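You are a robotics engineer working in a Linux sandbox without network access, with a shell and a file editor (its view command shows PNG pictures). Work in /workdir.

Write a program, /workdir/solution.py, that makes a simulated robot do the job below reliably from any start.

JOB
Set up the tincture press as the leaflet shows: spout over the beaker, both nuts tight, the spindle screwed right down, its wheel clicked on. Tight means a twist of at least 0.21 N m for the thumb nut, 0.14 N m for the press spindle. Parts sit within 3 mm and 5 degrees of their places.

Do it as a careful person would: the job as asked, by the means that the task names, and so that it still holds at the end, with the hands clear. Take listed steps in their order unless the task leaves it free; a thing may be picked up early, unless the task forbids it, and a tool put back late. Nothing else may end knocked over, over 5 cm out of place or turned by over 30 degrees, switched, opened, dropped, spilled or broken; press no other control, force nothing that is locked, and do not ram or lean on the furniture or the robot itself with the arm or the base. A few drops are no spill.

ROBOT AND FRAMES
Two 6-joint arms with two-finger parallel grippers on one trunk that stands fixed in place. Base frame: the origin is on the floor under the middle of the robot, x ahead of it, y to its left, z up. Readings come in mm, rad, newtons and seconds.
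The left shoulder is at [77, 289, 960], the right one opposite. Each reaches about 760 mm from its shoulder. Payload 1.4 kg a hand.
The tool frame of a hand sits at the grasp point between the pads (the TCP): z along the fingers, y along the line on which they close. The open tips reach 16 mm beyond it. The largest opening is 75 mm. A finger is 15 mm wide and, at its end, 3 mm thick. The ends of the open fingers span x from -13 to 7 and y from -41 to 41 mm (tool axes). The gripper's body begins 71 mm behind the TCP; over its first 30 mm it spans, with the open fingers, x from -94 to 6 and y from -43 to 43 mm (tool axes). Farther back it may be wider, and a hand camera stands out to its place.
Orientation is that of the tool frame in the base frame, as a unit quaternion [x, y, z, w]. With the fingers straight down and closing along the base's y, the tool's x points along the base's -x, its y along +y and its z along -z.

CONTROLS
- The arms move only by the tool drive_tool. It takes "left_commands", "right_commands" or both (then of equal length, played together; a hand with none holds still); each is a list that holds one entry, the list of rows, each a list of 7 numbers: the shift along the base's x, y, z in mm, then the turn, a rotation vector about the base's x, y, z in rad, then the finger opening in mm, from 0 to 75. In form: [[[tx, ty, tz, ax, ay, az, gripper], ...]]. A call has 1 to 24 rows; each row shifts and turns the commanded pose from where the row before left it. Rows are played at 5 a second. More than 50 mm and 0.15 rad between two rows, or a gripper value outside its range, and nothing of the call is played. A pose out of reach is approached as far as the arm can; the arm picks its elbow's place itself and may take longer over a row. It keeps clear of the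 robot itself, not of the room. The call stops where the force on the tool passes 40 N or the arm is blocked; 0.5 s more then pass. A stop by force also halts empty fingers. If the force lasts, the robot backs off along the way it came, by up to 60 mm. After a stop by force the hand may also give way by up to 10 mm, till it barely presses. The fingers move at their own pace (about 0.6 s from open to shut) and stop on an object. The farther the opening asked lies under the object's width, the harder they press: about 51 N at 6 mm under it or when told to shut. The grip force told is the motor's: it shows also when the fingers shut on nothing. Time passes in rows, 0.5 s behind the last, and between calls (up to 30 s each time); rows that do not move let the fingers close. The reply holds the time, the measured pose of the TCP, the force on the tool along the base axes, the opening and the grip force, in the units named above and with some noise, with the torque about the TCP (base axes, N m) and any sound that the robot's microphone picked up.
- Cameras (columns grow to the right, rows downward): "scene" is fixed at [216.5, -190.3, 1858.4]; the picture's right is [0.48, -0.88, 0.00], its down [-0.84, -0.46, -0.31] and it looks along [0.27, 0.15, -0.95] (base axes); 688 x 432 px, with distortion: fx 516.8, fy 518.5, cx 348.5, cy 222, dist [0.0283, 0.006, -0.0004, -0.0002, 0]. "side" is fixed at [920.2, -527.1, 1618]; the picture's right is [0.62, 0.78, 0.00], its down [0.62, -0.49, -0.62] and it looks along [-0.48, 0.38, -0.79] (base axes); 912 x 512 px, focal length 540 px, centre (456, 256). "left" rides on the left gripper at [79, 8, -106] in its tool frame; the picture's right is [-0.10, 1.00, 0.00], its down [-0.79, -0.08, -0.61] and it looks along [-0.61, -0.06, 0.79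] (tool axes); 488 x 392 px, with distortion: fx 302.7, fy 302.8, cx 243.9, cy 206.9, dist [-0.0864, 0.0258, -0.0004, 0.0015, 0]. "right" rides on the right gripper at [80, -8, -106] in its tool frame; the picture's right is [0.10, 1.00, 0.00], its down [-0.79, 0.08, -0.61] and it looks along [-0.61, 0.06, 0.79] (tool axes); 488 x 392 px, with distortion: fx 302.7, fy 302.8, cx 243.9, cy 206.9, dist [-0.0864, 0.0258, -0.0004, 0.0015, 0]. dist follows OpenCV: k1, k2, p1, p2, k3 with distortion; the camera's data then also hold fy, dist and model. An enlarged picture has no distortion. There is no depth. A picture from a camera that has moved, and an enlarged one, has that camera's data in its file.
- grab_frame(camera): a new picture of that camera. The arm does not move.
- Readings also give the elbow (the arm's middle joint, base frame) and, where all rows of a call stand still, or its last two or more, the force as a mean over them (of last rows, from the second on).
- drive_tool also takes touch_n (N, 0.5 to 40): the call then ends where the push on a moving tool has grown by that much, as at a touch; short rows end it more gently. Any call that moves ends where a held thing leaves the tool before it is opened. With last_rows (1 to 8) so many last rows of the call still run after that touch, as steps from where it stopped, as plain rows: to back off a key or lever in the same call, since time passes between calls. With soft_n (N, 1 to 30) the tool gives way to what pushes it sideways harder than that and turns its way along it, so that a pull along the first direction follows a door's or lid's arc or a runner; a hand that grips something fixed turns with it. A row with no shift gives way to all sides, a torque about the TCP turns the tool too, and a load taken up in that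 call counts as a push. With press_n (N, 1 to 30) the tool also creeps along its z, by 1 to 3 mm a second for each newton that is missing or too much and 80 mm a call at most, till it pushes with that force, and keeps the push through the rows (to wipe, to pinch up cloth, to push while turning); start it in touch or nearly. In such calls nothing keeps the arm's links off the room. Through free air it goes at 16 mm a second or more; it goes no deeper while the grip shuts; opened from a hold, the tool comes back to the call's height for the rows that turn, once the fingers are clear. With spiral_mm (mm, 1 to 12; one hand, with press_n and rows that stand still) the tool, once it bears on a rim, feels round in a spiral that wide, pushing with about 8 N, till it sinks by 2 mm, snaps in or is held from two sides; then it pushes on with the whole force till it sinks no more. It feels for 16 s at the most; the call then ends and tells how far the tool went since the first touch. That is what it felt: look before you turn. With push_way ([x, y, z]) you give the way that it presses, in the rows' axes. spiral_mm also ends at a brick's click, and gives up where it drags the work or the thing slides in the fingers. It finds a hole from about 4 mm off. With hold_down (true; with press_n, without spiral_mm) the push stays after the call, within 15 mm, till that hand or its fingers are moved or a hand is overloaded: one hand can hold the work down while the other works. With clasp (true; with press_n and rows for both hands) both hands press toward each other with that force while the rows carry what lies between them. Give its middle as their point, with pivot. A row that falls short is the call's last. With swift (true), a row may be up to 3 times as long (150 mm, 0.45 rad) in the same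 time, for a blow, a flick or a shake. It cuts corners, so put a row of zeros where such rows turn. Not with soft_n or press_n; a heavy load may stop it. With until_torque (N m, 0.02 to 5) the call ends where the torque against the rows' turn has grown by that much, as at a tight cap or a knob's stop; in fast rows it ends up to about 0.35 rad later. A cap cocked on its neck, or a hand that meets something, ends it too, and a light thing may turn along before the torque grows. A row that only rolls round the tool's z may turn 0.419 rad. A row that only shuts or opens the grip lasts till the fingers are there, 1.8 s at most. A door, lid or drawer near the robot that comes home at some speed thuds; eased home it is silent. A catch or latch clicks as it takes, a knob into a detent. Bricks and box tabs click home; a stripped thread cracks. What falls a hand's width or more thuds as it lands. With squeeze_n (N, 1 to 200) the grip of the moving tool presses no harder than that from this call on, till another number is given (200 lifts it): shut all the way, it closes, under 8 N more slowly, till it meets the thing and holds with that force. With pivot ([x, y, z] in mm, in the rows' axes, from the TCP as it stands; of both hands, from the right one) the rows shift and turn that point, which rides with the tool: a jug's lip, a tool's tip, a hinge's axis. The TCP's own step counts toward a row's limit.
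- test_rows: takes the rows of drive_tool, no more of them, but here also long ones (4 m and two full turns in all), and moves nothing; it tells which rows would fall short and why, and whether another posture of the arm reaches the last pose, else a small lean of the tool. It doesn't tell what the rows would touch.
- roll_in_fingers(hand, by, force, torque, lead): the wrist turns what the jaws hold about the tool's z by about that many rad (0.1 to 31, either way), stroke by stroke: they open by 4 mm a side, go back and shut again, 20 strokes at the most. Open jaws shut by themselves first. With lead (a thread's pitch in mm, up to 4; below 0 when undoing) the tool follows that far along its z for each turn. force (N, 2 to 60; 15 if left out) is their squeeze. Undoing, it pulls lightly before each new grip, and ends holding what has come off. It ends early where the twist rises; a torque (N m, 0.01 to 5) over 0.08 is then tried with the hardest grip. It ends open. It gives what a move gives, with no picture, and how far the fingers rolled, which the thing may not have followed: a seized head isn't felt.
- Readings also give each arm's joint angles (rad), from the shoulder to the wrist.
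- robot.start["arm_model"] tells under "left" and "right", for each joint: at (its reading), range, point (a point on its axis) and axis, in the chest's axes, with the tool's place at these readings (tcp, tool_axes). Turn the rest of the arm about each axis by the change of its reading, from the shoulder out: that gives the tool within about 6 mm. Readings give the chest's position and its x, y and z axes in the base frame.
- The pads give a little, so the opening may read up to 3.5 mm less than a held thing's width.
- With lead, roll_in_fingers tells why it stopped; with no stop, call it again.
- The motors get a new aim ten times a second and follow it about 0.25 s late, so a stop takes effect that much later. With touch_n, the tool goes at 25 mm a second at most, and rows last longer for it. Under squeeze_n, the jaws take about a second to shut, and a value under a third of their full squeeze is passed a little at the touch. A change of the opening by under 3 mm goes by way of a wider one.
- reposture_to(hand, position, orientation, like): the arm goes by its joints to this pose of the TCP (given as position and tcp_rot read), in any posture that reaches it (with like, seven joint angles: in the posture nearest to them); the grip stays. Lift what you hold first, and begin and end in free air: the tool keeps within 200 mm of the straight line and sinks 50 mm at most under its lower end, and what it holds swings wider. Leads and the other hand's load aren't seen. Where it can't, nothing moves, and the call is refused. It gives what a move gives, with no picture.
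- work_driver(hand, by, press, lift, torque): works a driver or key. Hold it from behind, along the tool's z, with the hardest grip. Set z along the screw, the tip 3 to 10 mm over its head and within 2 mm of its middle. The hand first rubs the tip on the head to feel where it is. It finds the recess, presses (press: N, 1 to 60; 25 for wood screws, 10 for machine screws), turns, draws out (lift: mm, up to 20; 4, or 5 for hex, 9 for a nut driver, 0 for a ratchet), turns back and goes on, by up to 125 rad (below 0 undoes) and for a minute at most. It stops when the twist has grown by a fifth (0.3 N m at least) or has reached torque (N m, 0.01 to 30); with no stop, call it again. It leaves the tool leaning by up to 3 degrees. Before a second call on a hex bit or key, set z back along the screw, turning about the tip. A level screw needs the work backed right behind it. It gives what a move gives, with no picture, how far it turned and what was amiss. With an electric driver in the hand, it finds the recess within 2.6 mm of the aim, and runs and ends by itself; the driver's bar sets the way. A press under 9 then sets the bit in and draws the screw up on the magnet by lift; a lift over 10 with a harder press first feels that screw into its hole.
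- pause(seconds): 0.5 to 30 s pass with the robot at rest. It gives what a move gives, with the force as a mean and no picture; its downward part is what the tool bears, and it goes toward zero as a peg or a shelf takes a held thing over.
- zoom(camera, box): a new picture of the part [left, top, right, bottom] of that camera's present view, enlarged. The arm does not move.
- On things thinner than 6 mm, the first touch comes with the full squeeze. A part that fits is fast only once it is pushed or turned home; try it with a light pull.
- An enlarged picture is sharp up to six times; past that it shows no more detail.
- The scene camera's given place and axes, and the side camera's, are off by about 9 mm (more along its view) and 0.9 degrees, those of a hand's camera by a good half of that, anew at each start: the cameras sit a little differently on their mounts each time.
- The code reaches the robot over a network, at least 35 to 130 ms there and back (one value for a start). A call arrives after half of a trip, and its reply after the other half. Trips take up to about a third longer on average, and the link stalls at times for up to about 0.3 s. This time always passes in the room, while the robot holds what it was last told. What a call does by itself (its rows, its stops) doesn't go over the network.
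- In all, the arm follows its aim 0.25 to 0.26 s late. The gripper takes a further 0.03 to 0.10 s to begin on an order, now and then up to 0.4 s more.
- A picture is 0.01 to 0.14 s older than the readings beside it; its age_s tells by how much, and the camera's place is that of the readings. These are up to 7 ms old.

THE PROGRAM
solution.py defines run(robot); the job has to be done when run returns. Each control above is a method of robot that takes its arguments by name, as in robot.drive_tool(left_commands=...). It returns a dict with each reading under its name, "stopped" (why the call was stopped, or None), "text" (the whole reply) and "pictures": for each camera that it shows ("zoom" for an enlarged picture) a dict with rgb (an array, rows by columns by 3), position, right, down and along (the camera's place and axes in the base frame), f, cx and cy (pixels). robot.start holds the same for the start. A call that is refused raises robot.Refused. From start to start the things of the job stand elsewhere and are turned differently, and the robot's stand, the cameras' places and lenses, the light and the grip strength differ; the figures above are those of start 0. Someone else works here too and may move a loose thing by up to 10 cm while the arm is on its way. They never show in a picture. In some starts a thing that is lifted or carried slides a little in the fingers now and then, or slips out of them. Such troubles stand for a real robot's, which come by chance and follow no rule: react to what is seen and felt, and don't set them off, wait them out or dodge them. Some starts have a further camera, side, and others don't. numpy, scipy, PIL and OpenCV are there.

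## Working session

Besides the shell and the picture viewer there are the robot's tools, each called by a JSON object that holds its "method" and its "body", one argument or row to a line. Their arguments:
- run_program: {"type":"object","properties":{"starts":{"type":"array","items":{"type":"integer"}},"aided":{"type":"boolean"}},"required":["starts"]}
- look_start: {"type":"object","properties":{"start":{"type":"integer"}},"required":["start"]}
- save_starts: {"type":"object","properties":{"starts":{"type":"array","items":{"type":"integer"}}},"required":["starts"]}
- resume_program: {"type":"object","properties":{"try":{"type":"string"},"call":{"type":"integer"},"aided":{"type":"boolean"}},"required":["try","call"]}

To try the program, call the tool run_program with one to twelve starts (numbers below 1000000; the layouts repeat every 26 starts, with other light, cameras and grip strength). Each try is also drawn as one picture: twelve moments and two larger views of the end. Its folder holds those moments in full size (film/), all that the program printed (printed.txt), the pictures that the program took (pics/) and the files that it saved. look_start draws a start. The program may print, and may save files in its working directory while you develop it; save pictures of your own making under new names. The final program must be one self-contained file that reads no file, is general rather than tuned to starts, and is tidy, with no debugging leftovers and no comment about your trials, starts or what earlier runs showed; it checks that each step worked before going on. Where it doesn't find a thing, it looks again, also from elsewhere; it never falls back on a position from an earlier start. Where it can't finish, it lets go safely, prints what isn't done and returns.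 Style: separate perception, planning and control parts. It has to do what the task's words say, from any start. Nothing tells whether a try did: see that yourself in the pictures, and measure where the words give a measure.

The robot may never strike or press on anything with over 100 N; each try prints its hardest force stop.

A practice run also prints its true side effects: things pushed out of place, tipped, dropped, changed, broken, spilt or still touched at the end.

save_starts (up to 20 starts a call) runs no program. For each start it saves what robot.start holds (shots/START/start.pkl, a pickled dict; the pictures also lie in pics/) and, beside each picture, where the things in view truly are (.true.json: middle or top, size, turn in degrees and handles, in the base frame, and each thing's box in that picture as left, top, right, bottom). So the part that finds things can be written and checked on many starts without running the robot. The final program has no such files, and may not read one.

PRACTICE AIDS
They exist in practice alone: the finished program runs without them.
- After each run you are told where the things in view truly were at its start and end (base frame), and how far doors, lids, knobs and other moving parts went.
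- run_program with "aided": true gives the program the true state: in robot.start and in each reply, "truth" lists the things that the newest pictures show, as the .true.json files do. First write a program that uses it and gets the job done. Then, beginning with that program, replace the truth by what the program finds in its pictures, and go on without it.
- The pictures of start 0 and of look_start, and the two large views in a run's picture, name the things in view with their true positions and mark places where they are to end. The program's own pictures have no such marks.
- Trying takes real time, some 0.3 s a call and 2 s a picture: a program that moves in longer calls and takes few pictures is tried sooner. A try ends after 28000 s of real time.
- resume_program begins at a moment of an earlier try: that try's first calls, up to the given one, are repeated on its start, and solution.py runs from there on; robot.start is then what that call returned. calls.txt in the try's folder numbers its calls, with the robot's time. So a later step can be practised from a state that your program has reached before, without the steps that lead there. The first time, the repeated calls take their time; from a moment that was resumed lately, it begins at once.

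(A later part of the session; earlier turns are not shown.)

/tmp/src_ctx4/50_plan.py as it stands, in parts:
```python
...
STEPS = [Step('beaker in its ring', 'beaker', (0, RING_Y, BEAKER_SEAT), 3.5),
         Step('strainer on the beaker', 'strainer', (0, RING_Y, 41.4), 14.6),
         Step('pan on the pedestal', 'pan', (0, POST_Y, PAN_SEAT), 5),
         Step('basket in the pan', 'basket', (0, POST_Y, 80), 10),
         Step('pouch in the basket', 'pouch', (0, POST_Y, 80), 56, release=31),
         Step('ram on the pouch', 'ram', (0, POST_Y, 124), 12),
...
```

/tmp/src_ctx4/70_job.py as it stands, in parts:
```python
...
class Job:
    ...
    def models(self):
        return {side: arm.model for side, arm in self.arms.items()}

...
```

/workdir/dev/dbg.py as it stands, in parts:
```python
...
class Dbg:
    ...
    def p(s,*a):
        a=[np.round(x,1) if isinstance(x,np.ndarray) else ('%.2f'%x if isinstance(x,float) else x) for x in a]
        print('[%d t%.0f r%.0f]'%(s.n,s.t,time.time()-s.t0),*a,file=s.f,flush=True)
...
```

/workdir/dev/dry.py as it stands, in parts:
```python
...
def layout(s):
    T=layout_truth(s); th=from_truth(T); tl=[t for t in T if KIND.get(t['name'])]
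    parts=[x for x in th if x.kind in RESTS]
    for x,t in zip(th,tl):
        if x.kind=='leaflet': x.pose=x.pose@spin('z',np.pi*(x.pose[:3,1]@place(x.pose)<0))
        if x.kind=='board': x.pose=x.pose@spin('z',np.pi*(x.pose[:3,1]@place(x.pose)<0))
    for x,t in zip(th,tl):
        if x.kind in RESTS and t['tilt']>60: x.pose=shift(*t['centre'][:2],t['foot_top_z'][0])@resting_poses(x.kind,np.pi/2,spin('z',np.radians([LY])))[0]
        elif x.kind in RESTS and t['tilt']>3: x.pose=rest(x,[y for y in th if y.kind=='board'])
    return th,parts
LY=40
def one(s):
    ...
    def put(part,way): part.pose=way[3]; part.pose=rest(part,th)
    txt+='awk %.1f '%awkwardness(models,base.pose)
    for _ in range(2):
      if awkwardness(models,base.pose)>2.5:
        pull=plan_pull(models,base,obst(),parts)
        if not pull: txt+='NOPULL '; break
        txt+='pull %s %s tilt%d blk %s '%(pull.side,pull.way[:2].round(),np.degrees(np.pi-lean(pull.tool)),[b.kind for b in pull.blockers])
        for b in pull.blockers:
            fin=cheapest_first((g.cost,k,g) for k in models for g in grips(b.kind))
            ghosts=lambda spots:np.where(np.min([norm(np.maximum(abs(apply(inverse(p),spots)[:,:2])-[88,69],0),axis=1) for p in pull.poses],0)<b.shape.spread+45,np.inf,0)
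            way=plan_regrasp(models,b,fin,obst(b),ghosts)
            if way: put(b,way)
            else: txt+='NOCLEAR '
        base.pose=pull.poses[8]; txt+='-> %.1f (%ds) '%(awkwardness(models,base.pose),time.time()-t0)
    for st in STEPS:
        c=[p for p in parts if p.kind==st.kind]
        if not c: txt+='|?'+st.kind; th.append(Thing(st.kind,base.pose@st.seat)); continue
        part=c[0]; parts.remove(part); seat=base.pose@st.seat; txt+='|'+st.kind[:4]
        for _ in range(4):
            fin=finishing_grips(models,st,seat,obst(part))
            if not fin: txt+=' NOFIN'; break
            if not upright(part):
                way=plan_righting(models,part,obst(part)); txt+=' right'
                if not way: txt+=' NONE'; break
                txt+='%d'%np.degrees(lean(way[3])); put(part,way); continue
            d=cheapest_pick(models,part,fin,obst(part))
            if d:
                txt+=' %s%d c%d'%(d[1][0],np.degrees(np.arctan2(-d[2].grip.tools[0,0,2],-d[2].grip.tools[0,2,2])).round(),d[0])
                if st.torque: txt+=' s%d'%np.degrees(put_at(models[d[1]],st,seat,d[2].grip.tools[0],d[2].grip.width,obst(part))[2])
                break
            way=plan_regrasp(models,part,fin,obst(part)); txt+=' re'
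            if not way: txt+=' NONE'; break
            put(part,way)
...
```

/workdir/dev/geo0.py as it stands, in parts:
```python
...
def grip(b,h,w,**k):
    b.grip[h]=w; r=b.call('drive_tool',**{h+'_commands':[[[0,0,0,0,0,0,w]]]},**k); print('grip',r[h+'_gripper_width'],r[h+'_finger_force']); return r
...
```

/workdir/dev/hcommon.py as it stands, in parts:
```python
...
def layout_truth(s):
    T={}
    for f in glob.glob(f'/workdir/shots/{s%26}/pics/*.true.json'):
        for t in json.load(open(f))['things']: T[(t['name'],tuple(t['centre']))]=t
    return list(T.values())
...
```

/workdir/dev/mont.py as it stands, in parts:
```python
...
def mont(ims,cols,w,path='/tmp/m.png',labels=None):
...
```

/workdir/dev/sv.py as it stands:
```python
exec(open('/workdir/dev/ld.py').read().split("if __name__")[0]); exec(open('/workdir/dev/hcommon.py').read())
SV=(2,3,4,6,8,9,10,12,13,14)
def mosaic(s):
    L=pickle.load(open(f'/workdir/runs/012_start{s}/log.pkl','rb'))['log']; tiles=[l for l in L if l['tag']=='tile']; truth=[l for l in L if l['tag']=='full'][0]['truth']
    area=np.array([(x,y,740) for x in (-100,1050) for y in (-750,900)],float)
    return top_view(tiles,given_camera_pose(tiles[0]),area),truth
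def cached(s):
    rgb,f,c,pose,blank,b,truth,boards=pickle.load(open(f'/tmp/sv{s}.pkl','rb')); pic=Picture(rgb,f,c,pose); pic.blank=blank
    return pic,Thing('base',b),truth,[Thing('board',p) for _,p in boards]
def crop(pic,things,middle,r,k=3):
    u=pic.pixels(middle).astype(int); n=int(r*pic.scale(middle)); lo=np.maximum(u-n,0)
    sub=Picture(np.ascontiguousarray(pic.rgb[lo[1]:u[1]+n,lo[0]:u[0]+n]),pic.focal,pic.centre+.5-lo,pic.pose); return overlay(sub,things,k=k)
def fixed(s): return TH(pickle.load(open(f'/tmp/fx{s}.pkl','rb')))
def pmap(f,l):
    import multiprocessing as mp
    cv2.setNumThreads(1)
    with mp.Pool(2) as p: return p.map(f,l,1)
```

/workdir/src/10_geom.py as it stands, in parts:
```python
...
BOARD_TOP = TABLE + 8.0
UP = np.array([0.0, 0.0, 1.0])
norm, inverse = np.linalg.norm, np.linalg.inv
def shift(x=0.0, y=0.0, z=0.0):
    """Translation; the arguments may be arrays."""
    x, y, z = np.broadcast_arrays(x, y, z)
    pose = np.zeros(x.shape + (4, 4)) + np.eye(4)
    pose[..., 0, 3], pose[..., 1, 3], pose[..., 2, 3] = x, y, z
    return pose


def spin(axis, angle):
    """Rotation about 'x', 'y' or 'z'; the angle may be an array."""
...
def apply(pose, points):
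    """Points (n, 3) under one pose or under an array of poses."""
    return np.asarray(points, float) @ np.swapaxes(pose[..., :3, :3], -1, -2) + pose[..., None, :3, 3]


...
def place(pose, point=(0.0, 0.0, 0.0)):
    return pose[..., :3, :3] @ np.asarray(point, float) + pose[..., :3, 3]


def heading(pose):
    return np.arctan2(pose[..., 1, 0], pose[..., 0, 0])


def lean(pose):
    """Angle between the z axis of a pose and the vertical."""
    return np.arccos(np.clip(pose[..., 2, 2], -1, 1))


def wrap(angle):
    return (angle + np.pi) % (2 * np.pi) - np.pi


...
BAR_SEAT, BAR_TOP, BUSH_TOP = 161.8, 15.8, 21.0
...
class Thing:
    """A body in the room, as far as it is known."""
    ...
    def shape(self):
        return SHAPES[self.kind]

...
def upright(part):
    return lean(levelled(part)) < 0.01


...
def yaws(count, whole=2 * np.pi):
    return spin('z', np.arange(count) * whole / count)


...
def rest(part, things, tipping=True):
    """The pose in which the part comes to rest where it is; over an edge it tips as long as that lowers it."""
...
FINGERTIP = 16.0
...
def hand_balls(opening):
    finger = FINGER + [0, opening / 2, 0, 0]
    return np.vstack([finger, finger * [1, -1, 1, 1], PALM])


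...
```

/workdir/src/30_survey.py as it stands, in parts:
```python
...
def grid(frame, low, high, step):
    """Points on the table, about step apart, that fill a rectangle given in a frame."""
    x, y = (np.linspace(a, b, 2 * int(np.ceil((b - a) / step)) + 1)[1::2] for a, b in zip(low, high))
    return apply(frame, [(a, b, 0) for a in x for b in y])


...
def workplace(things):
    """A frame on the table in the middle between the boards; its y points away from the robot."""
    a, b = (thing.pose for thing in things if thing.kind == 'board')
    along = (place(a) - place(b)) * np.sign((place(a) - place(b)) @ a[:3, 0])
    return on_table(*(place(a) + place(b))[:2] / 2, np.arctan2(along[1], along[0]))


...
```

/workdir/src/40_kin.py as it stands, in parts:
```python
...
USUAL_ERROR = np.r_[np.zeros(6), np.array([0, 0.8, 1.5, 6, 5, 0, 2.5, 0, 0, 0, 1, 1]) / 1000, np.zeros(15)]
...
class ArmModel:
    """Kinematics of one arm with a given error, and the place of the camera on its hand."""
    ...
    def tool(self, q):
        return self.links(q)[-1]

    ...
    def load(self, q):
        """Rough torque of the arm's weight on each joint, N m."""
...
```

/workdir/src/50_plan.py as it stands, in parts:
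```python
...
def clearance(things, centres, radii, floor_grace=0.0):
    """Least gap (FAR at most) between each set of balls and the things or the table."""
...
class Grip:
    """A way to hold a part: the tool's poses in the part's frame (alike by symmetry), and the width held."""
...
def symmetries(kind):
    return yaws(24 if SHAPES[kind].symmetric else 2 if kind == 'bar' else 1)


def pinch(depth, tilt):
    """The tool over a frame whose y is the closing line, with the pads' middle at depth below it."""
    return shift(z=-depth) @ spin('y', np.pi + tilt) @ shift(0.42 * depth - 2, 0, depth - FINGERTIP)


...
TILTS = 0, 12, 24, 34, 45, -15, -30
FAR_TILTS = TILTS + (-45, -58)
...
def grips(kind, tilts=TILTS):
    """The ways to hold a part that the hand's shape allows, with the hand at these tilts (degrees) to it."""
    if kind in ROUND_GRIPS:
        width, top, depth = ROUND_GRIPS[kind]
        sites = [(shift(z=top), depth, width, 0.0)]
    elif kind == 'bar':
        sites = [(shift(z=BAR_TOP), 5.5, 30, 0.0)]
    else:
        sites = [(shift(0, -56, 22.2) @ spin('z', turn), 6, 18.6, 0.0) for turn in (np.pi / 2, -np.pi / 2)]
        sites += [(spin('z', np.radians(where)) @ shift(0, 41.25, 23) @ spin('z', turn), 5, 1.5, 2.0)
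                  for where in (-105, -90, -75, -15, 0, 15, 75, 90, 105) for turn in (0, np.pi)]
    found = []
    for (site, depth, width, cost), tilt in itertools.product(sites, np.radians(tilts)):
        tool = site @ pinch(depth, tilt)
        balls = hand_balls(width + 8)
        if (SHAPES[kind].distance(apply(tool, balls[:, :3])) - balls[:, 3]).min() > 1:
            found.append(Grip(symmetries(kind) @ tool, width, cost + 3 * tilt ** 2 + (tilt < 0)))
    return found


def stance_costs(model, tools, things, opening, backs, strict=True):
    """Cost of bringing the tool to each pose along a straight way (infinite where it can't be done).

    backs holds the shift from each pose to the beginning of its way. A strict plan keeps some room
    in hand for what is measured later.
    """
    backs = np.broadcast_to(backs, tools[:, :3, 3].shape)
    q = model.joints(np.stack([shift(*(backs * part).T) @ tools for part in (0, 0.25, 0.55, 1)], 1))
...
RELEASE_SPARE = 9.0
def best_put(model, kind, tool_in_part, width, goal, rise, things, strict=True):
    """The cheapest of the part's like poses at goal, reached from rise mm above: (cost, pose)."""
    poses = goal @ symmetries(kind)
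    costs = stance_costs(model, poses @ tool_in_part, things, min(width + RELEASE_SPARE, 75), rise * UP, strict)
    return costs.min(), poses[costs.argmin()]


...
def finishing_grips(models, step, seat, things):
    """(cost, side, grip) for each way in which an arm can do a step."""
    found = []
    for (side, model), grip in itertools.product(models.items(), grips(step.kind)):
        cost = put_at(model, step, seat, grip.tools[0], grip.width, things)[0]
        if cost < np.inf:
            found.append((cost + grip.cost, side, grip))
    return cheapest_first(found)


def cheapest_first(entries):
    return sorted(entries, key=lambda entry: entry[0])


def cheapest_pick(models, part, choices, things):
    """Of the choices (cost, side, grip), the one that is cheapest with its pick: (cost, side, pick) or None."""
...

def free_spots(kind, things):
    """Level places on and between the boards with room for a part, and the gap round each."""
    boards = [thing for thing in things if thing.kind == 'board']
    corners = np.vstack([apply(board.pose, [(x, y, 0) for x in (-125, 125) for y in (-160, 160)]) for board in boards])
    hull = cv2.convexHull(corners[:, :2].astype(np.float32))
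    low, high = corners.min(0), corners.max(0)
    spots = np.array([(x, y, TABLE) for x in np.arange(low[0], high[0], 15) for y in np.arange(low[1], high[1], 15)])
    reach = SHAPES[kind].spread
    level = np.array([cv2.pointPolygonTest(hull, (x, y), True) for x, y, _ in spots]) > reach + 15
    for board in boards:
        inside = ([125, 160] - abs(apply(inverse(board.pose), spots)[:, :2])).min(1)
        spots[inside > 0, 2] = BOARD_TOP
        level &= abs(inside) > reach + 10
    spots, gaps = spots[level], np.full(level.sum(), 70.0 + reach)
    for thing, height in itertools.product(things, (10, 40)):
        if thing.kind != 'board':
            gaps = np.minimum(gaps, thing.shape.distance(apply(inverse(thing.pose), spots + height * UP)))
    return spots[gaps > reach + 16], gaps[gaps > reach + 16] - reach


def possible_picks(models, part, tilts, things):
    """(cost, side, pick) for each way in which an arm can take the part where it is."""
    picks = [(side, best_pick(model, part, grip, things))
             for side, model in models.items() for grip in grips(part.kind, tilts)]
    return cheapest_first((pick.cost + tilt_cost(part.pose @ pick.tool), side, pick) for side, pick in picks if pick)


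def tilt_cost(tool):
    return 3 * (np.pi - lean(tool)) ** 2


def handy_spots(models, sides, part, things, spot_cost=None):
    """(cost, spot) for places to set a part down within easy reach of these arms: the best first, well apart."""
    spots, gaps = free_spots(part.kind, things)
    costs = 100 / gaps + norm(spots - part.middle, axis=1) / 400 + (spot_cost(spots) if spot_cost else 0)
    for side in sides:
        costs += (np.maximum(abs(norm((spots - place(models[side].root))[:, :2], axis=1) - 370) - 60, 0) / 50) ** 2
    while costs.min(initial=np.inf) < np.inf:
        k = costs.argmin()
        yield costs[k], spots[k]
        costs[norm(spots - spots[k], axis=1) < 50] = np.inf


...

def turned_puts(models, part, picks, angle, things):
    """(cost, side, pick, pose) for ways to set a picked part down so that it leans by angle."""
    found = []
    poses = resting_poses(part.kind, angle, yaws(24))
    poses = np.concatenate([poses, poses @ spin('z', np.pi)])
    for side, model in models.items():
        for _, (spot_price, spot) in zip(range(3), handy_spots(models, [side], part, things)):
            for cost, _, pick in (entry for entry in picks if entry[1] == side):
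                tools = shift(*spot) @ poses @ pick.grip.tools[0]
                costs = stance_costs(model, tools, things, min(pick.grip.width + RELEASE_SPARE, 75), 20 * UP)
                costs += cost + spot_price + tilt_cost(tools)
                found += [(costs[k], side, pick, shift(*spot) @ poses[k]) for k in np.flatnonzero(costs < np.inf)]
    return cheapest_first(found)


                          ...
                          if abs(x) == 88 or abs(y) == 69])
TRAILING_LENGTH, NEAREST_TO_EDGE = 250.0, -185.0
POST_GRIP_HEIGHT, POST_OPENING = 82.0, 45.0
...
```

```bash
cd /workdir; python3 - <<'E'
def sub(path, old, new, count=1):
    s=open(path).read(); assert old in s, (path, old); open(path,'w').write(s.replace(old,new,count))
P='src/50_plan.py'
sub(P,'''        sites = [(shift(z=BAR_TOP), 5.5, 30, 0.0)]
''','''        sites = [(shift(z=BAR_TOP), 5.5, 30, 0.0), (shift(z=BAR_TOP), 3.5, 30, 5.0)]
''')
sub(P,'''            found.append(Grip(symmetries(kind) @ tool, width, cost + 3 * tilt ** 2 + (tilt < 0)))
    return found
''','''            found.append(Grip(symmetries(kind) @ tool, width, cost + 3 * tilt ** 2 + (tilt < 0)))
    if kind == 'bar' and tilts != TILTS:
        found += [Grip(symmetries(kind) @ bush_pinch(turn, tilt), 26, 8.0)
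                  for turn in np.radians((60, 90, 120)) for tilt in np.radians((-20, -35, -48))]
    return found


def bush_pinch(turn, tilt):
    """The tool with the front corners of its fingertips down on the bar, on either side of the bush."""
    return shift(z=BAR_TOP + 1) @ spin('z', turn) @ spin('y', np.pi + tilt) @ shift(-4.5, 0, 0.5 - FINGERTIP)
''')
s=open(P).read()
i=s.index('def free_spots'); j=s.index('def possible_picks')
s=s[:i]+'''FOOTPRINTS = {'bar': [(x, 0, 21) for x in range(-66, 67, 22)], 'pan': [(0, 0, 42), (0, -54, 16)]}


def free_places(part, things):
    """Level places on and between the boards with room for the part, as poses, and the gap round each."""
    usual = part.shape.spread if upright(part) else part.shape.radius
    circles = np.array(FOOTPRINTS.get(part.kind, [(0, 0, usual)]), float)
    turns = yaws(1 if part.shape.symmetric else 12, 2 * np.pi / len(symmetries(part.kind)))
    frame = workplace(things)
    poses = (shift(*grid(frame, (-420, -150), (420, 250), 15).T)[:, None] @ turns).reshape(-1, 4, 4)
    centres, radii = apply(poses, circles * [1, 1, 0]), circles[:, 2]
    level = (abs(apply(inverse(frame), centres)[..., :2] - [0, 50]) + radii[:, None] < [440, 210]).all((1, 2))
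    for board in (thing for thing in things if thing.kind == 'board'):
        inside = ([125, 160] - abs(apply(inverse(board.pose), centres)[..., :2])).min(-1)
        poses[inside[:, 0] > 0, 2, 3] = BOARD_TOP
        level &= (inside > 0.7 * radii + 6).all(1) | (inside < -radii - 12).all(1)
    poses, centres = poses[level], centres[level]
    others = [thing for thing in things if thing.kind != 'board']
    gaps = np.min([clearance(others, centres + height * UP, radii, np.inf) for height in (12, 40)], 0)
    return poses[gaps > 14], gaps[gaps > 14]


'''+s[j:]
i=s.index('def handy_spots'); j=s.index('def turned_puts')
s=s[:i]+'''def handy_places(models, sides, part, things, allowed=None):
    """(cost, pose) for places to set a part down within easy reach of these arms: the best first, each unlike."""
    poses, gaps = free_places(part, things)
    spots = place(poses)
    costs = 100 / gaps + norm(spots - part.middle, axis=1) / 400
    for side in sides:
        costs += (np.maximum(abs(norm((spots - place(models[side].root))[:, :2], axis=1) - 380) - 60, 0) / 50) ** 2
    if allowed and len(spots):
        costs[~allowed(spots)] = np.inf
    while costs.min(initial=np.inf) < np.inf:
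        k = costs.argmin()
        yield costs[k], poses[k]
        costs[(norm(spots - spots[k], axis=1) < 50) & (abs(wrap(heading(poses) - heading(poses[k]))) < 0.1)] = np.inf


def plan_regrasp(models, part, finishers, things, allowed=None):
    """Where to set the part down so that a finishing grip can take it from there: (cost, side, pick, pose) or None."""
    picks, best = possible_picks(models, part, FAR_TILTS, things), None
    if not picks or not finishers:
        return None
    places = handy_places(models, (picks[0][1], finishers[0][1]), part, things, allowed)
    enough = 3 if part.shape.symmetric else 16
    for attempt, (price, pose) in zip(range(6 * enough), places):
        if best and attempt >= enough:
            break
        puts = [(cost + best_put(models[side], part.kind, pick.tool, pick.grip.width, pose, 20, things)[0], side, pick)
                for cost, side, pick in picks]
        cost, side, pick = cheapest_first(puts)[0]
        if cost + price < (best[0] if best else np.inf):
            second = cheapest_pick(models, Thing(part.kind, pose), finishers, things)
            if second and cost + price + second[0] < (best[0] if best else np.inf):
                best = cost + price + second[0], side, pick, pose
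    return best


'''+s[j:]
s=s.replace('''        for _, (spot_price, spot) in zip(range(3), handy_spots(models, [side], part, things)):
            for cost, _, pick in (entry for entry in picks if entry[1] == side):
                tools = shift(*spot) @ poses @ pick.grip.tools[0]
                costs = stance_costs(model, tools, things, min(pick.grip.width + RELEASE_SPARE, 75), 20 * UP)
                costs += cost + spot_price + tilt_cost(tools)
                found += [(costs[k], side, pick, shift(*spot) @ poses[k]) for k in np.flatnonzero(costs < np.inf)]
''','''        for _, (price, spot) in zip(range(3), handy_places(models, [side], part, things)):
            for cost, _, pick in (entry for entry in picks if entry[1] == side):
                tools = spot @ poses @ pick.grip.tools[0]
                costs = stance_costs(model, tools, things, min(pick.grip.width + RELEASE_SPARE, 75), 20 * UP)
                costs += cost + price + tilt_cost(tools)
                found += [(costs[k], side, pick, spot @ poses[k]) for k in np.flatnonzero(costs < np.inf)]
''')
s=s.replace('''    return cheapest_first((pick.cost + tilt_cost(part.pose @ pick.tool), side, pick) for side, pick in picks if pick)
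''','''    return cheapest_first((pick.cost + pick.grip.cost + tilt_cost(part.pose @ pick.tool), side, pick)
                          for side, pick in picks if pick)
''')
s=s.replace('''            found.append(Grip(symmetries(kind) @ tool, width, cost + 3 * tilt ** 2 + (tilt < 0)))''','''            found.append(Grip(symmetries(kind) @ tool, width, cost))''')
s=s.replace('''            found.append((cost + grip.cost, side, grip))''','''            found.append((cost + grip.cost + tilt_cost(grip.tools[0]), side, grip))''')
s=s.replace('''    return 3 * (np.pi - lean(tool)) ** 2''','''    return 3 * (np.pi - lean(tool)) ** 2 + (tool[..., 2, 0] < -0.01)''')
open(P,'w').write(s)
sub('dev/dry.py','''spin('z',np.radians([LY])))[0]''','''spin('z',np.radians([LY])))[0]; x.pose=rest(x,[y for y in th if y.kind=='board'],False)''')
sub('dev/dry.py','''ghosts=lambda spots:np.where(np.min([norm(np.maximum(abs(apply(inverse(p),spots)[:,:2])-[88,69],0),axis=1) for p in pull.poses],0)<b.shape.spread+45,np.inf,0)''','''ghosts=lambda spots:np.min([norm(np.maximum(abs(apply(inverse(p),spots)[:,:2])-[88,69],0),axis=1) for p in pull.poses],0)>b.shape.spread+45''')
sub('dev/dry.py','(g.cost,k,g)','(g.cost+tilt_cost(g.tools[0]),k,g)')
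E
cat > /tmp/t.py <<'E'
__name__='x'
exec(open('/workdir/dev/dry.py').read())
for t in (-30,-15,0,30): print(t, pinch(5,np.radians(t))[2,0], tilt_cost(pinch(5,np.radians(t))))
for g in grips('pan',FAR_TILTS):
    T=g.tools[0]; print('%d@%d'%(np.degrees(np.arctan2(T[2,0],-T[2,2])),np.degrees(np.arctan2(*place(T,(0,0,10))[1::-1]))),end=' ')
def draw(th,extra=()):
    im=np.full((600,800,3),255,np.uint8); px=lambda p:np.c_[400-p[:,1]*.6,560-p[:,0]*.6].astype(np.int32)
    for x in th:
        for u in px(apply(x.pose,x.shape.skin)): cv2.circle(im,tuple(int(v) for v in u),0,(0,0,0))
    for y in (-300,300):
        c=tuple(int(v) for v in px(np.array([[60,y,0]]))[0]); cv2.circle(im,c,int(435*.6),(255,0,0)); cv2.circle(im,c,3,(255,0,0))
    return im
mont([draw(layout(s)[0]) for s in (4,5)],2,800)
E
python3 /tmp/t.py
```

```text
-30 -0.49999999999999994 1.8224670334241126
-15 -0.258819045102521 1.2056167583560284
0 -1.2246467991473532e-16 0.0
30 0.4999999999999997 0.8224670334241113
0@-90 -15@-90 -29@-90 -45@-90 -58@-90 0@-90 11@-90 24@-90 33@-90 44@-90 -15@-90 -29@-90 0@-14 11@-15 -15@-14 0@-15 11@-14 -15@-15 0@0 11@0 -15@0 0@0 11@0 -15@0 0@15 11@14 -15@15 0@14 11@15 -15@14 0@75 11@74 -15@75 0@74 11@75 -15@74 0@90 11@89 -15@90 0@89 11@90 -15@89 0@105 11@104 -15@105 0@104 11@105 -15@104 0@165 11@164 -15@165 0@164 11@165 -15@164 0@-179 11@179 -15@-179 0@179 11@-179 -15@179 0@-164 11@-165 -15@-164 0@-165 11@-164 -15@-165 
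```

View /tmp/m.png

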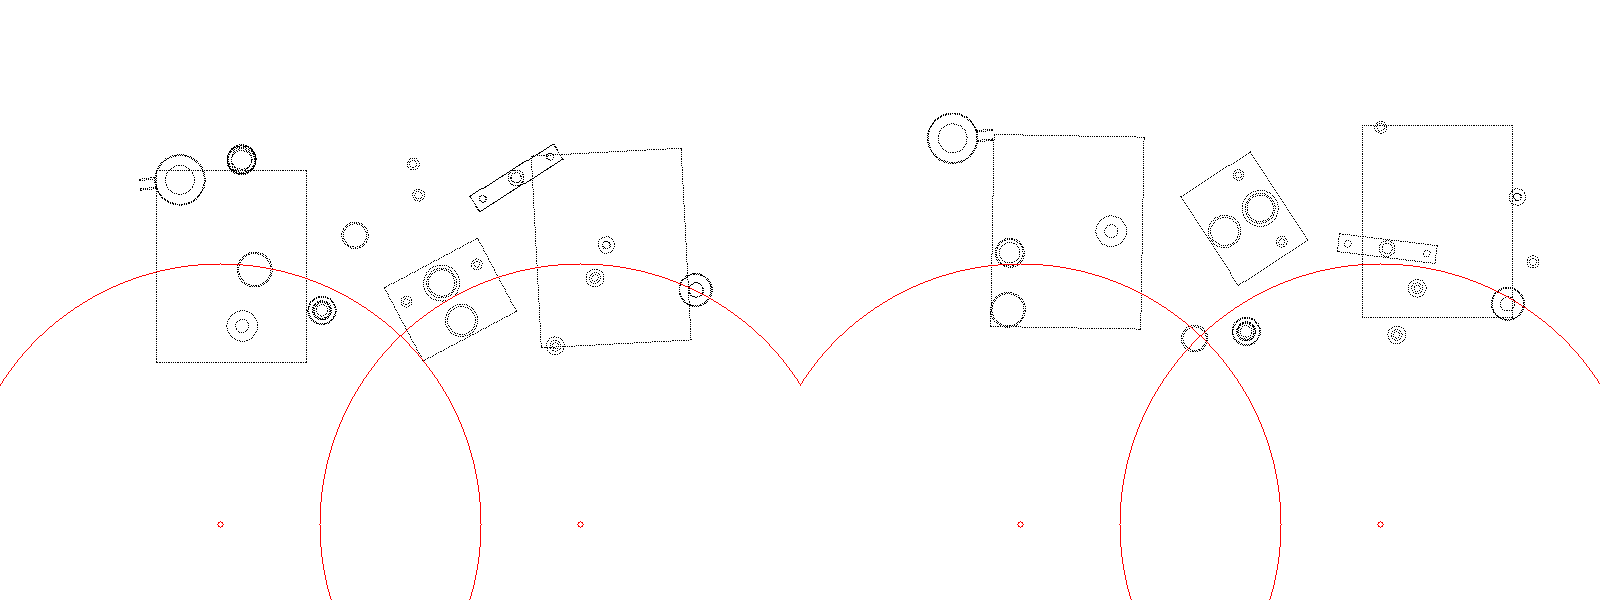

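```bash
cd /workdir; python3 - <<'E'
def sub(path, old, new, count=1):
    s=open(path).read(); assert old in s, (path, old); open(path,'w').write(s.replace(old,new,count))
P='src/50_plan.py'
sub(P,'''        sites += [(spin('z', np.radians(where)) @ shift(0, 41.25, 23) @ spin('z', turn), 5, 1.5, 2.0)
                  for where in (-105, -90, -75, -15, 0, 15, 75, 90, 105) for turn in (0, np.pi)]
''','''        sites += [(spin('z', np.radians(where)) @ shift(0, 41.25, 23) @ spin('z', turn), 5, 1.5, 2.0)
                  for where in (-105, -90, -75, -15, 0, 15, 75, 90, 105) for turn in (0, np.pi)]
''')
sub(P,'''        tool = site @ pinch(depth, tilt)
        balls = hand_balls(width + 8)
''','''        tool = site @ pinch(depth - 1.3 * (width < 5 and tilt < -0.3), tilt)
        balls = hand_balls(width + 10)
''')
sub(P,'250.0, -185.0','250.0, -200.0')
E
export OMP_NUM_THREADS=1 OPENBLAS_NUM_THREADS=1; python3 /tmp/t.py | tail -1;echo; time python3 dev/dry.py
```

```text
0@-90 -15@-90 -29@-90 -45@-90 -58@-90 0@-90 11@-90 24@-90 33@-90 44@-90 -15@-90 -29@-90 0@-14 11@-15 -15@-14 -29@-13 -45@-13 -58@-12 0@-15 11@-14 -15@-15 -29@-16 -45@-16 -58@-17 0@0 11@0 -15@0 -29@1 -45@1 -58@2 0@0 11@0 -15@0 -29@-1 -45@-1 -58@-2 0@15 11@14 -15@15 -29@16 -45@16 -58@17 0@14 11@15 -15@14 -29@13 -45@13 -58@12 0@75 11@74 -15@75 -29@76 -45@76 -58@77 0@74 11@75 -15@74 -29@73 -45@73 -58@72 0@90 11@89 -15@90 -29@91 -45@91 -58@92 0@89 11@90 -15@89 -29@88 -45@88 -58@87 0@105 11@104 -15@105 -29@106 -45@106 -58@107 0@104 11@105 -15@104 -29@103 -45@103 -58@102 0@165 11@164 -15@165 -29@166 -45@166 -58@167 0@164 11@165 -15@164 -29@163 -45@163 -58@162 0@-179 11@179 -15@-179 -29@-178 -45@-178 -58@-177 0@179 11@-179 -15@179 -29@178 -45@178 -58@177 0@-164 11@-165 -15@-164 -29@-163 -45@-163 -58@-162 0@-165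 11@-164 -15@-165 -29@-166 -45@-166 -58@-167 
1: n=13 awk 0.0 |beak l12 c3|stra l0 c6|pan l0 c4|bask l0 c2|pouc l45 c15|ram l0 c4|slee r-15 c5|slee r-30 c5|bar r-15 c7|nut r-15 c11 s180|nut r-30 c15 s127|spin r-30 c10 s135|whee r24 c5 5s
0: n=13 awk 76.2 pull left [-193.   52.] tilt62 blk ['basket', 'pouch'] -> 1.5 (3s) |beak l12 c4|stra l0 c7|pan l0 c8|bask l0 c2|pouc l-30 c14|ram l12 c5|slee r-15 c5|slee l-15 c5|bar r-30 c19|nut r-15 c12 s165|nut l-30 c16 s165|spin r-30 c12 s112|whee r-30 c5 7s
2: n=13 awk 23.2 pull right [-87. -50.] tilt62 blk ['sleeve'] -> 0.3 (2s) |beak l-30 c4|stra r0 c7|pan l-29 c11|bask l-30 c6|pouc re r34 c14|ram r0 c4|slee re r-30 c6|slee r-30 c5|bar r-15 c11|nut r-15 c11 s180|nut r-15 c11 s172|spin re r-30 c10 s149|whee r-15 c4 6s
3: n=13 awk 6.1 pull left [-20.  35.] tilt62 blk [] -> 0.7 (2s) |beak l-15 c4|stra l12 c7|pan re l0 c6|bask l0 c2|pouc l0 c7|ram l-30 c7|slee l12 c5|slee re r-15 c5|bar r-30 c10|nut l-15 c11 s180|nut r-15 c11 s172|spin r-30 c12 s112|whee r-30 c6 9s
4: n=13 awk 6.2 pull left [-20.  35.] tilt62 blk [] -> 4.3 (1s) pull left [ -0. -40.] tilt62 blk [] -> 1.6 (3s) |beak l-30 c4|stra l12 c8|pan re l-29 c9|bask l-30 c4|pouc re l34 c10|ram l24 c6|slee re r-15 c5|slee re l-30 c5|bar re l-30 c9|nut r-15 c12 s149|nut r-15 c12 s157|spin r-30 c10 s142|whee r24 c6 12s
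5: n=13 awk 79.1 pull right [-97. -26.] tilt62 blk ['strainer'] -> 13.4 (2s) pull right [ -0. -40.] tilt62 blk [] -> 9.0 (4s) |beak r0 c2|stra l-30 c8|pan re l0 c6|bask re NONE|pouc re NONE|ram re NONE|slee r-15 c5|slee re r-30 c5|bar r-15 c8|nut r0 c9 s180|nut r-30 c17 s105|spin r-30 c11 s135|whee r24 c5 13s
6: n=13 awk 0.9 |beak l-15 c3|stra l12 c7|pan re r-29 c18|bask l0 c2|pouc l0 c7|ram l0 c4|slee l-15 c5|slee l-30 c5|bar re l24 c8|nut l-15 c11 s180|nut l-30 c13 s149|spin re NONE|whee re l-15 c4 7s
7: n=13 awk 61.2 pull right [-200.    0.] tilt62 blk ['strainer'] -> 0.5 (2s) |beak l-30 c6|stra l-30 c8|pan r-30 c11|bask l-30 c4|pouc l34 c11|ram r0 c5|slee r-15 c5|slee r-15 c5|bar r-15 c8|nut r-15 c12 s157|nut r-15 c11 s180|spin re r-15 c11 s127|whee r-15 c4 4s
8: n=13 awk 6.9 pull right [-42.  42.] tilt62 blk [] -> 0.2 (3s) |beak l0 c2|stra l0 c6|pan l-30 c9|bask l0 c2|pouc l0 c6|ram l0 c5|slee l-15 c5|slee r-30 c5|bar re l-30 c9|nut l-30 c13 s157|nut l-30 c12 s180|spin r-30 c16 s82|whee r-30 c5 7s
9: n=13 awk 14.9 pull left [-52. -30.] tilt62 blk ['beaker'] -> 1.6 (2s) |beak l-30 c4|stra r-30 c8|pan l0 c6|bask l-30 c5|pouc l24 c8|ram r0 c4|slee r24 c7|slee r12 c4|bar r-15 c7|nut r-30 c14 s142|nut r0 c9 s180|spin r-30 c10 s149|whee r-15 c4 6s
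12: n=13 awk 0.9 |beak l24 c4|stra r0 c6|pan l0 c14|bask l0 c2|pouc l0 c7|ram l0 c4|slee l-30 c5|slee r-30 c5|bar re NONE|nut re l-30 c16 s142|nut r-30 c15 s119|spin re l-15 c9 s157|whee r-30 c6 6s
11: n=13 awk 21.5 pull left [-87. -50.] tilt62 blk ['strainer'] -> 0.5 (3s) |beak l12 c3|stra l12 c7|pan re l-30 c11|bask l45 c6|pouc l34 c10|ram l-30 c6|slee r-15 c5|slee r24 c5|bar re r12 c7|nut r0 c9 s180|nut r-15 c13 s142|spin r-30 c10 s142|whee r-15 c4 9s
14: n=13 awk 0.9 |beak l12 c3|stra l0 c7|pan re l0 c4|bask l0 c2|pouc l0 c7|ram l0 c4|slee r-15 c5|slee r-30 c7|bar r-15 c9|nut r0 c9 s180|nut l-30 c14 s149|spin r-30 c10 s142|whee r-15 c5 4s
15: n=13 awk 3.1 pull right [ 0. 60.] tilt62 blk [] -> 0.7 (1s) |beak l-15 c3|stra l-30 c8|pan l0 c6|bask l0 c3|pouc l0 c8|ram l0 c4|slee r-30 c5|slee r-30 c5|bar re l12 c7|nut l-30 c13 s149|nut r-15 c14 s180|spin r-30 c11 s127|whee r24 c5 7s
13: n=13 awk 32.7 pull left [-135.   36.] tilt62 blk ['ram'] -> 0.0 (3s) |beak l0 c3|stra l0 c6|pan l0 c12|bask l0 c2|pouc l0 c6|ram l0 c4|slee r-15 c5|slee right NONE|bar r12 c7|nut l0 c9 s180|nut l-30 c13 s165|spin r-30 c10 s135|whee r24 c5 14smultiprocessing.pool.RemoteTraceback: 
"""
Traceback (most recent call last):
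  File "/workdir/dev/dry.py", line 47, in one
    way=plan_regrasp(models,part,fin,obst(part)); txt+=' re'
  File "<string>", line 1374, in plan_regrasp
  File "<string>", line 1354, in handy_places
  File "<string>", line 1326, in free_places
  File "<string>", line 737, in workplace
ValueError: not enough values to unpack (expected 2, got 1)
"""

The above exception was the direct cause of the following exception:

Traceback (most recent call last):
  File "/workdir/dev/dry.py", line 52, in <module>
    if __name__=='__main__': pmap(one,range(16) if len(sys.argv)<2 else eval(sys.argv[1]))
                             ~~~~^^^^^^^^^^^^^^^^^^^^^^^^^^^^^^^^^^^^^^^^^^^^^^^^^^^^^^^^^
  File "<string>", line 17, in pmap
ValueError: not enough values to unpack (expected 2, got 1)

real	1m3.022s
user	2m3.857s
sys	0m0.318s
```

```bash
cd /workdir; python3 - <<'E'
def sub(path, old, new, count=1):
    s=open(path).read(); assert old in s, (path, old); open(path,'w').write(s.replace(old,new,count))
sub('dev/dry.py','''    T=layout_truth(s); th''','''    T=layout_truth(s) if s!=10 else layout_truth(s)+[t for t in cached(10)[2] if t['name'] not in [u['name'] for u in layout_truth(s)]]; th''')
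sub('dev/dry.py','''            if not way: txt+=' NONE'; break
            put(part,way)''','''            if not way: txt+=' NONE'; pickle.dump(([(x.kind,x.pose) for x in obst(part)],part.kind,part.pose,seat,STEPS.index(st)),open(f'/tmp/none{s}{part.kind}.pkl','wb')); break
            put(part,way)''')
E
export OMP_NUM_THREADS=1 OPENBLAS_NUM_THREADS=1; python3 dev/dry.py "(5,6,12,10)" | cut -c1-400
cat > /tmp/t.py <<'E'
__name__='x'
exec(open('/workdir/dev/dry.py').read())
models={k:ArmModel(k,USUAL_ERROR) for k in ('left','right')}
tl=lambda T:int(np.degrees(np.arctan2(T[2,0],-T[2,2])))
for f in ('5basket','6spindle','12bar'):
    th,kind,pose,seat,k=pickle.load(open(f'/tmp/none{f}.pkl','rb')); th=TH(th); part=Thing(kind,pose)
    fin=finishing_grips(models,STEPS[k],seat,th); picks=possible_picks(models,part,FAR_TILTS,th)
    print(f,part.middle,'fin',[(s[0],tl(g.tools[0])) for c,s,g in fin],'picks',[(s[0],tl(p.grip.tools[0])) for c,s,p in picks])
    if picks:
      for _,(c,p) in zip(range(6),handy_places(models,(picks[0][1],fin[0][1]),part,th)):
        print('  ',round(c,1),place(p),[round(best_put(models[s],kind,pk.tool,pk.grip.width,p,20,th)[0],1) for _,s,pk in picks],cheapest_pick(models,Thing(kind,p),fin,th))
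th,parts=layout(13); part=[p for p in parts if p.kind=='sleeve' and not upright(p)][0]; th=[x for x in th if x is not part]
picks=possible_picks(models,part,ALL_TILTS,th); print(part.middle,[(s[0],tl(p.grip.tools[0]),int(c)) for c,s,p in picks]); print([tl(g.tools[0]) for g in grips('sleeve',ALL_TILTS)])
print([(int(c),s,tl(p.grip.tools[0])) for c,s,p,_ in turned_puts(models,part,picks,0,th)][:5], len(turned_puts(models,part,picks,np.pi/2,th)))
E
python3 /tmp/t.py
```

```text
6: n=13 awk 0.9 |beak l-15 c3|stra l12 c7|pan re r-29 c18|bask l0 c2|pouc l0 c7|ram l0 c4|slee l-15 c5|slee l-30 c5|bar re l24 c8|nut l-15 c11 s180|nut l-30 c13 s149|spin re NONE|whee re l-15 c4 9s
5: n=13 awk 79.1 pull right [-97. -26.] tilt62 blk ['strainer'] -> 13.4 (2s) pull right [ -0. -40.] tilt62 blk [] -> 9.0 (4s) |beak r0 c2|stra l-30 c8|pan re l0 c6|bask re NONE|pouc re NONE|ram re NONE|slee r-15 c5|slee re r-30 c5|bar r-15 c8|nut r0 c9 s180|nut r-30 c17 s105|spin r-30 c11 s135|whee r24 c5 13s
12: n=13 awk 0.9 |beak l24 c4|stra r0 c6|pan l0 c14|bask l0 c2|pouc l0 c7|ram l0 c4|slee l-30 c5|slee r-30 c5|bar re NONE|nut re l-30 c16 s142|nut r-30 c15 s119|spin re l-15 c9 s157|whee r-30 c6 6s
5basket [417. 320. 776.] fin [('r', -15), ('r', 24), ('r', 33), ('r', -29), ('r', 11), ('r', 0), ('r', 44)] picks [('l', 0), ('l', 11), ('l', -15), ('l', 24), ('l', -29), ('l', 33), ('l', 44), ('l', -45), ('l', -58), ('r', -58)]
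   33.2 [617.06  42.34 740.  ] [np.float64(inf), np.float64(inf), np.float64(inf), np.float64(inf), np.float64(inf), np.float64(inf), np.float64(inf), np.float64(0.8), np.float64(1.7), np.float64(1.6)] None
   46.5 [662.36  13.65 740.  ] [np.float64(inf), np.float64(inf), np.float64(inf), np.float64(inf), np.float64(inf), np.float64(inf), np.float64(inf), np.float64(3.2), np.float64(1.5), np.float64(1.7)] None
   51.3 [611.37 237.26 748.  ] [np.float64(inf), np.float64(inf), np.float64(inf), np.float64(3.1), np.float64(0.7), np.float64(2.6), np.float64(5.7), np.float64(0.7), np.float64(1.5), np.float64(inf)] None
   51.8 [658.86 133.6  748.  ] [np.float64(inf), np.float64(inf), np.float64(inf), np.float64(inf), np.float64(inf), np.float64(inf), np.float64(inf), np.float64(0.8), np.float64(1.5), np.float64(inf)] None
   53.1 [678.93 -45.89 740.  ] [np.float64(inf), np.float64(inf), np.float64(inf), np.float64(inf), np.float64(inf), np.float64(inf), np.float64(inf), np.float64(inf), np.float64(3.1), np.float64(4.2)] None
   58.6 [657.11 193.57 748.  ] [np.float64(inf), np.float64(inf), np.float64(inf), np.float64(inf), np.float64(3.9), np.float64(inf), np.float64(inf), np.float64(0.7), np.float64(1.5), np.float64(inf)] None
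6spindle [ 553.  -238.   781.5] fin [('l', -29), ('l', -15)] picks [('r', 0), ('r', 11), ('r', -15), ('r', 24), ('r', -29), ('r', 33), ('r', -45), ('r', 44), ('r', -58)]
   19.0 [ 540.14 -105.04  748.  ] [np.float64(2.2), np.float64(1.6), np.float64(0.6), np.float64(1.7), np.float64(0.6), np.float64(1.8), np.float64(0.7), np.float64(2.3), np.float64(1.2)] None
   21.8 [ 524.43 -164.81  748.  ] [np.float64(1.0), np.float64(1.2), np.float64(0.6), np.float64(1.3), np.float64(0.6), np.float64(1.7), np.float64(0.6), np.float64(2.2), np.float64(1.1)] None
   25.1 [585.47 -45.71 740.  ] [np.float64(inf), np.float64(inf), np.float64(inf), np.float64(inf), np.float64(0.6), np.float64(5.8), np.float64(0.6), np.float64(4.3), np.float64(1.7)] None
   27.3 [ 508.73 -224.59  748.  ] [np.float64(0.6), np.float64(0.9), np.float64(0.6), np.float64(1.2), np.float64(0.6), np.float64(1.4), np.float64(0.6), np.float64(1.9), np.float64(1.2)] None
   30.4 [ 584.13 -135.7   740.  ] [np.float64(inf), np.float64(3.4), np.float64(inf), np.float64(2.5), np.float64(0.7), np.float64(2.2), np.float64(0.7), np.float64(3.3), np.float64(1.7)] None
   30.6 [ 478.43 -269.14  748.  ] [np.float64(0.6), np.float64(0.8), np.float64(0.6), np.float64(1.0), np.float64(0.6), np.float64(1.2), np.float64(0.8), np.float64(1.7), np.float64(1.3)] None
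12bar [ 717.  -359.   750.5] fin [('l', -15), ('l', -29), ('l', -15), ('l', -29)] picks [('r', -48)]
   23.9 [580.6  -27.07 740.  ] [np.float64(inf)] None
   24.5 [579.86 -57.06 740.  ] [np.float64(inf)] None
   27.2 [595.79 -12.45 740.  ] [np.float64(inf)] None
   27.3 [596.16   2.55 740.  ] [np.float64(inf)] None
   27.9 [596.91  32.54 740.  ] [np.float64(inf)] None
   28.5 [597.28  47.53 740.  ] [np.float64(inf)] None
[ 569.  -116.   749.9] [('r', -108, 14), ('r', -122, 14), ('r', -136, 16)]
[0, 11, 24, 33, 44, -15, -29, -45, -58, 54, 65, -70, 80, -80, 93, -94, 108, -108, 122, -122, 136, -136, 150, -150, 163, -164, 178, -178]
[] 81multiprocessing.pool.RemoteTraceback: 
"""
Traceback (most recent call last):
  File "/workdir/dev/dry.py", line 47, in one
    way=plan_regrasp(models,part,fin,obst(part)); txt+=' re'
  File "<string>", line 1374, in plan_regrasp
  File "<string>", line 1354, in handy_places
  File "<string>", line 1326, in free_places
  File "<string>", line 737, in workplace
ValueError: not enough values to unpack (expected 2, got 1)
"""

The above exception was the direct cause of the following exception:

Traceback (most recent call last):
  File "/workdir/dev/dry.py", line 52, in <module>
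    if __name__=='__main__': pmap(one,range(16) if len(sys.argv)<2 else eval(sys.argv[1]))
                             ~~~~^^^^^^^^^^^^^^^^^^^^^^^^^^^^^^^^^^^^^^^^^^^^^^^^^^^^^^^^^
  File "<string>", line 17, in pmap
ValueError: not enough values to unpack (expected 2, got 1)
```

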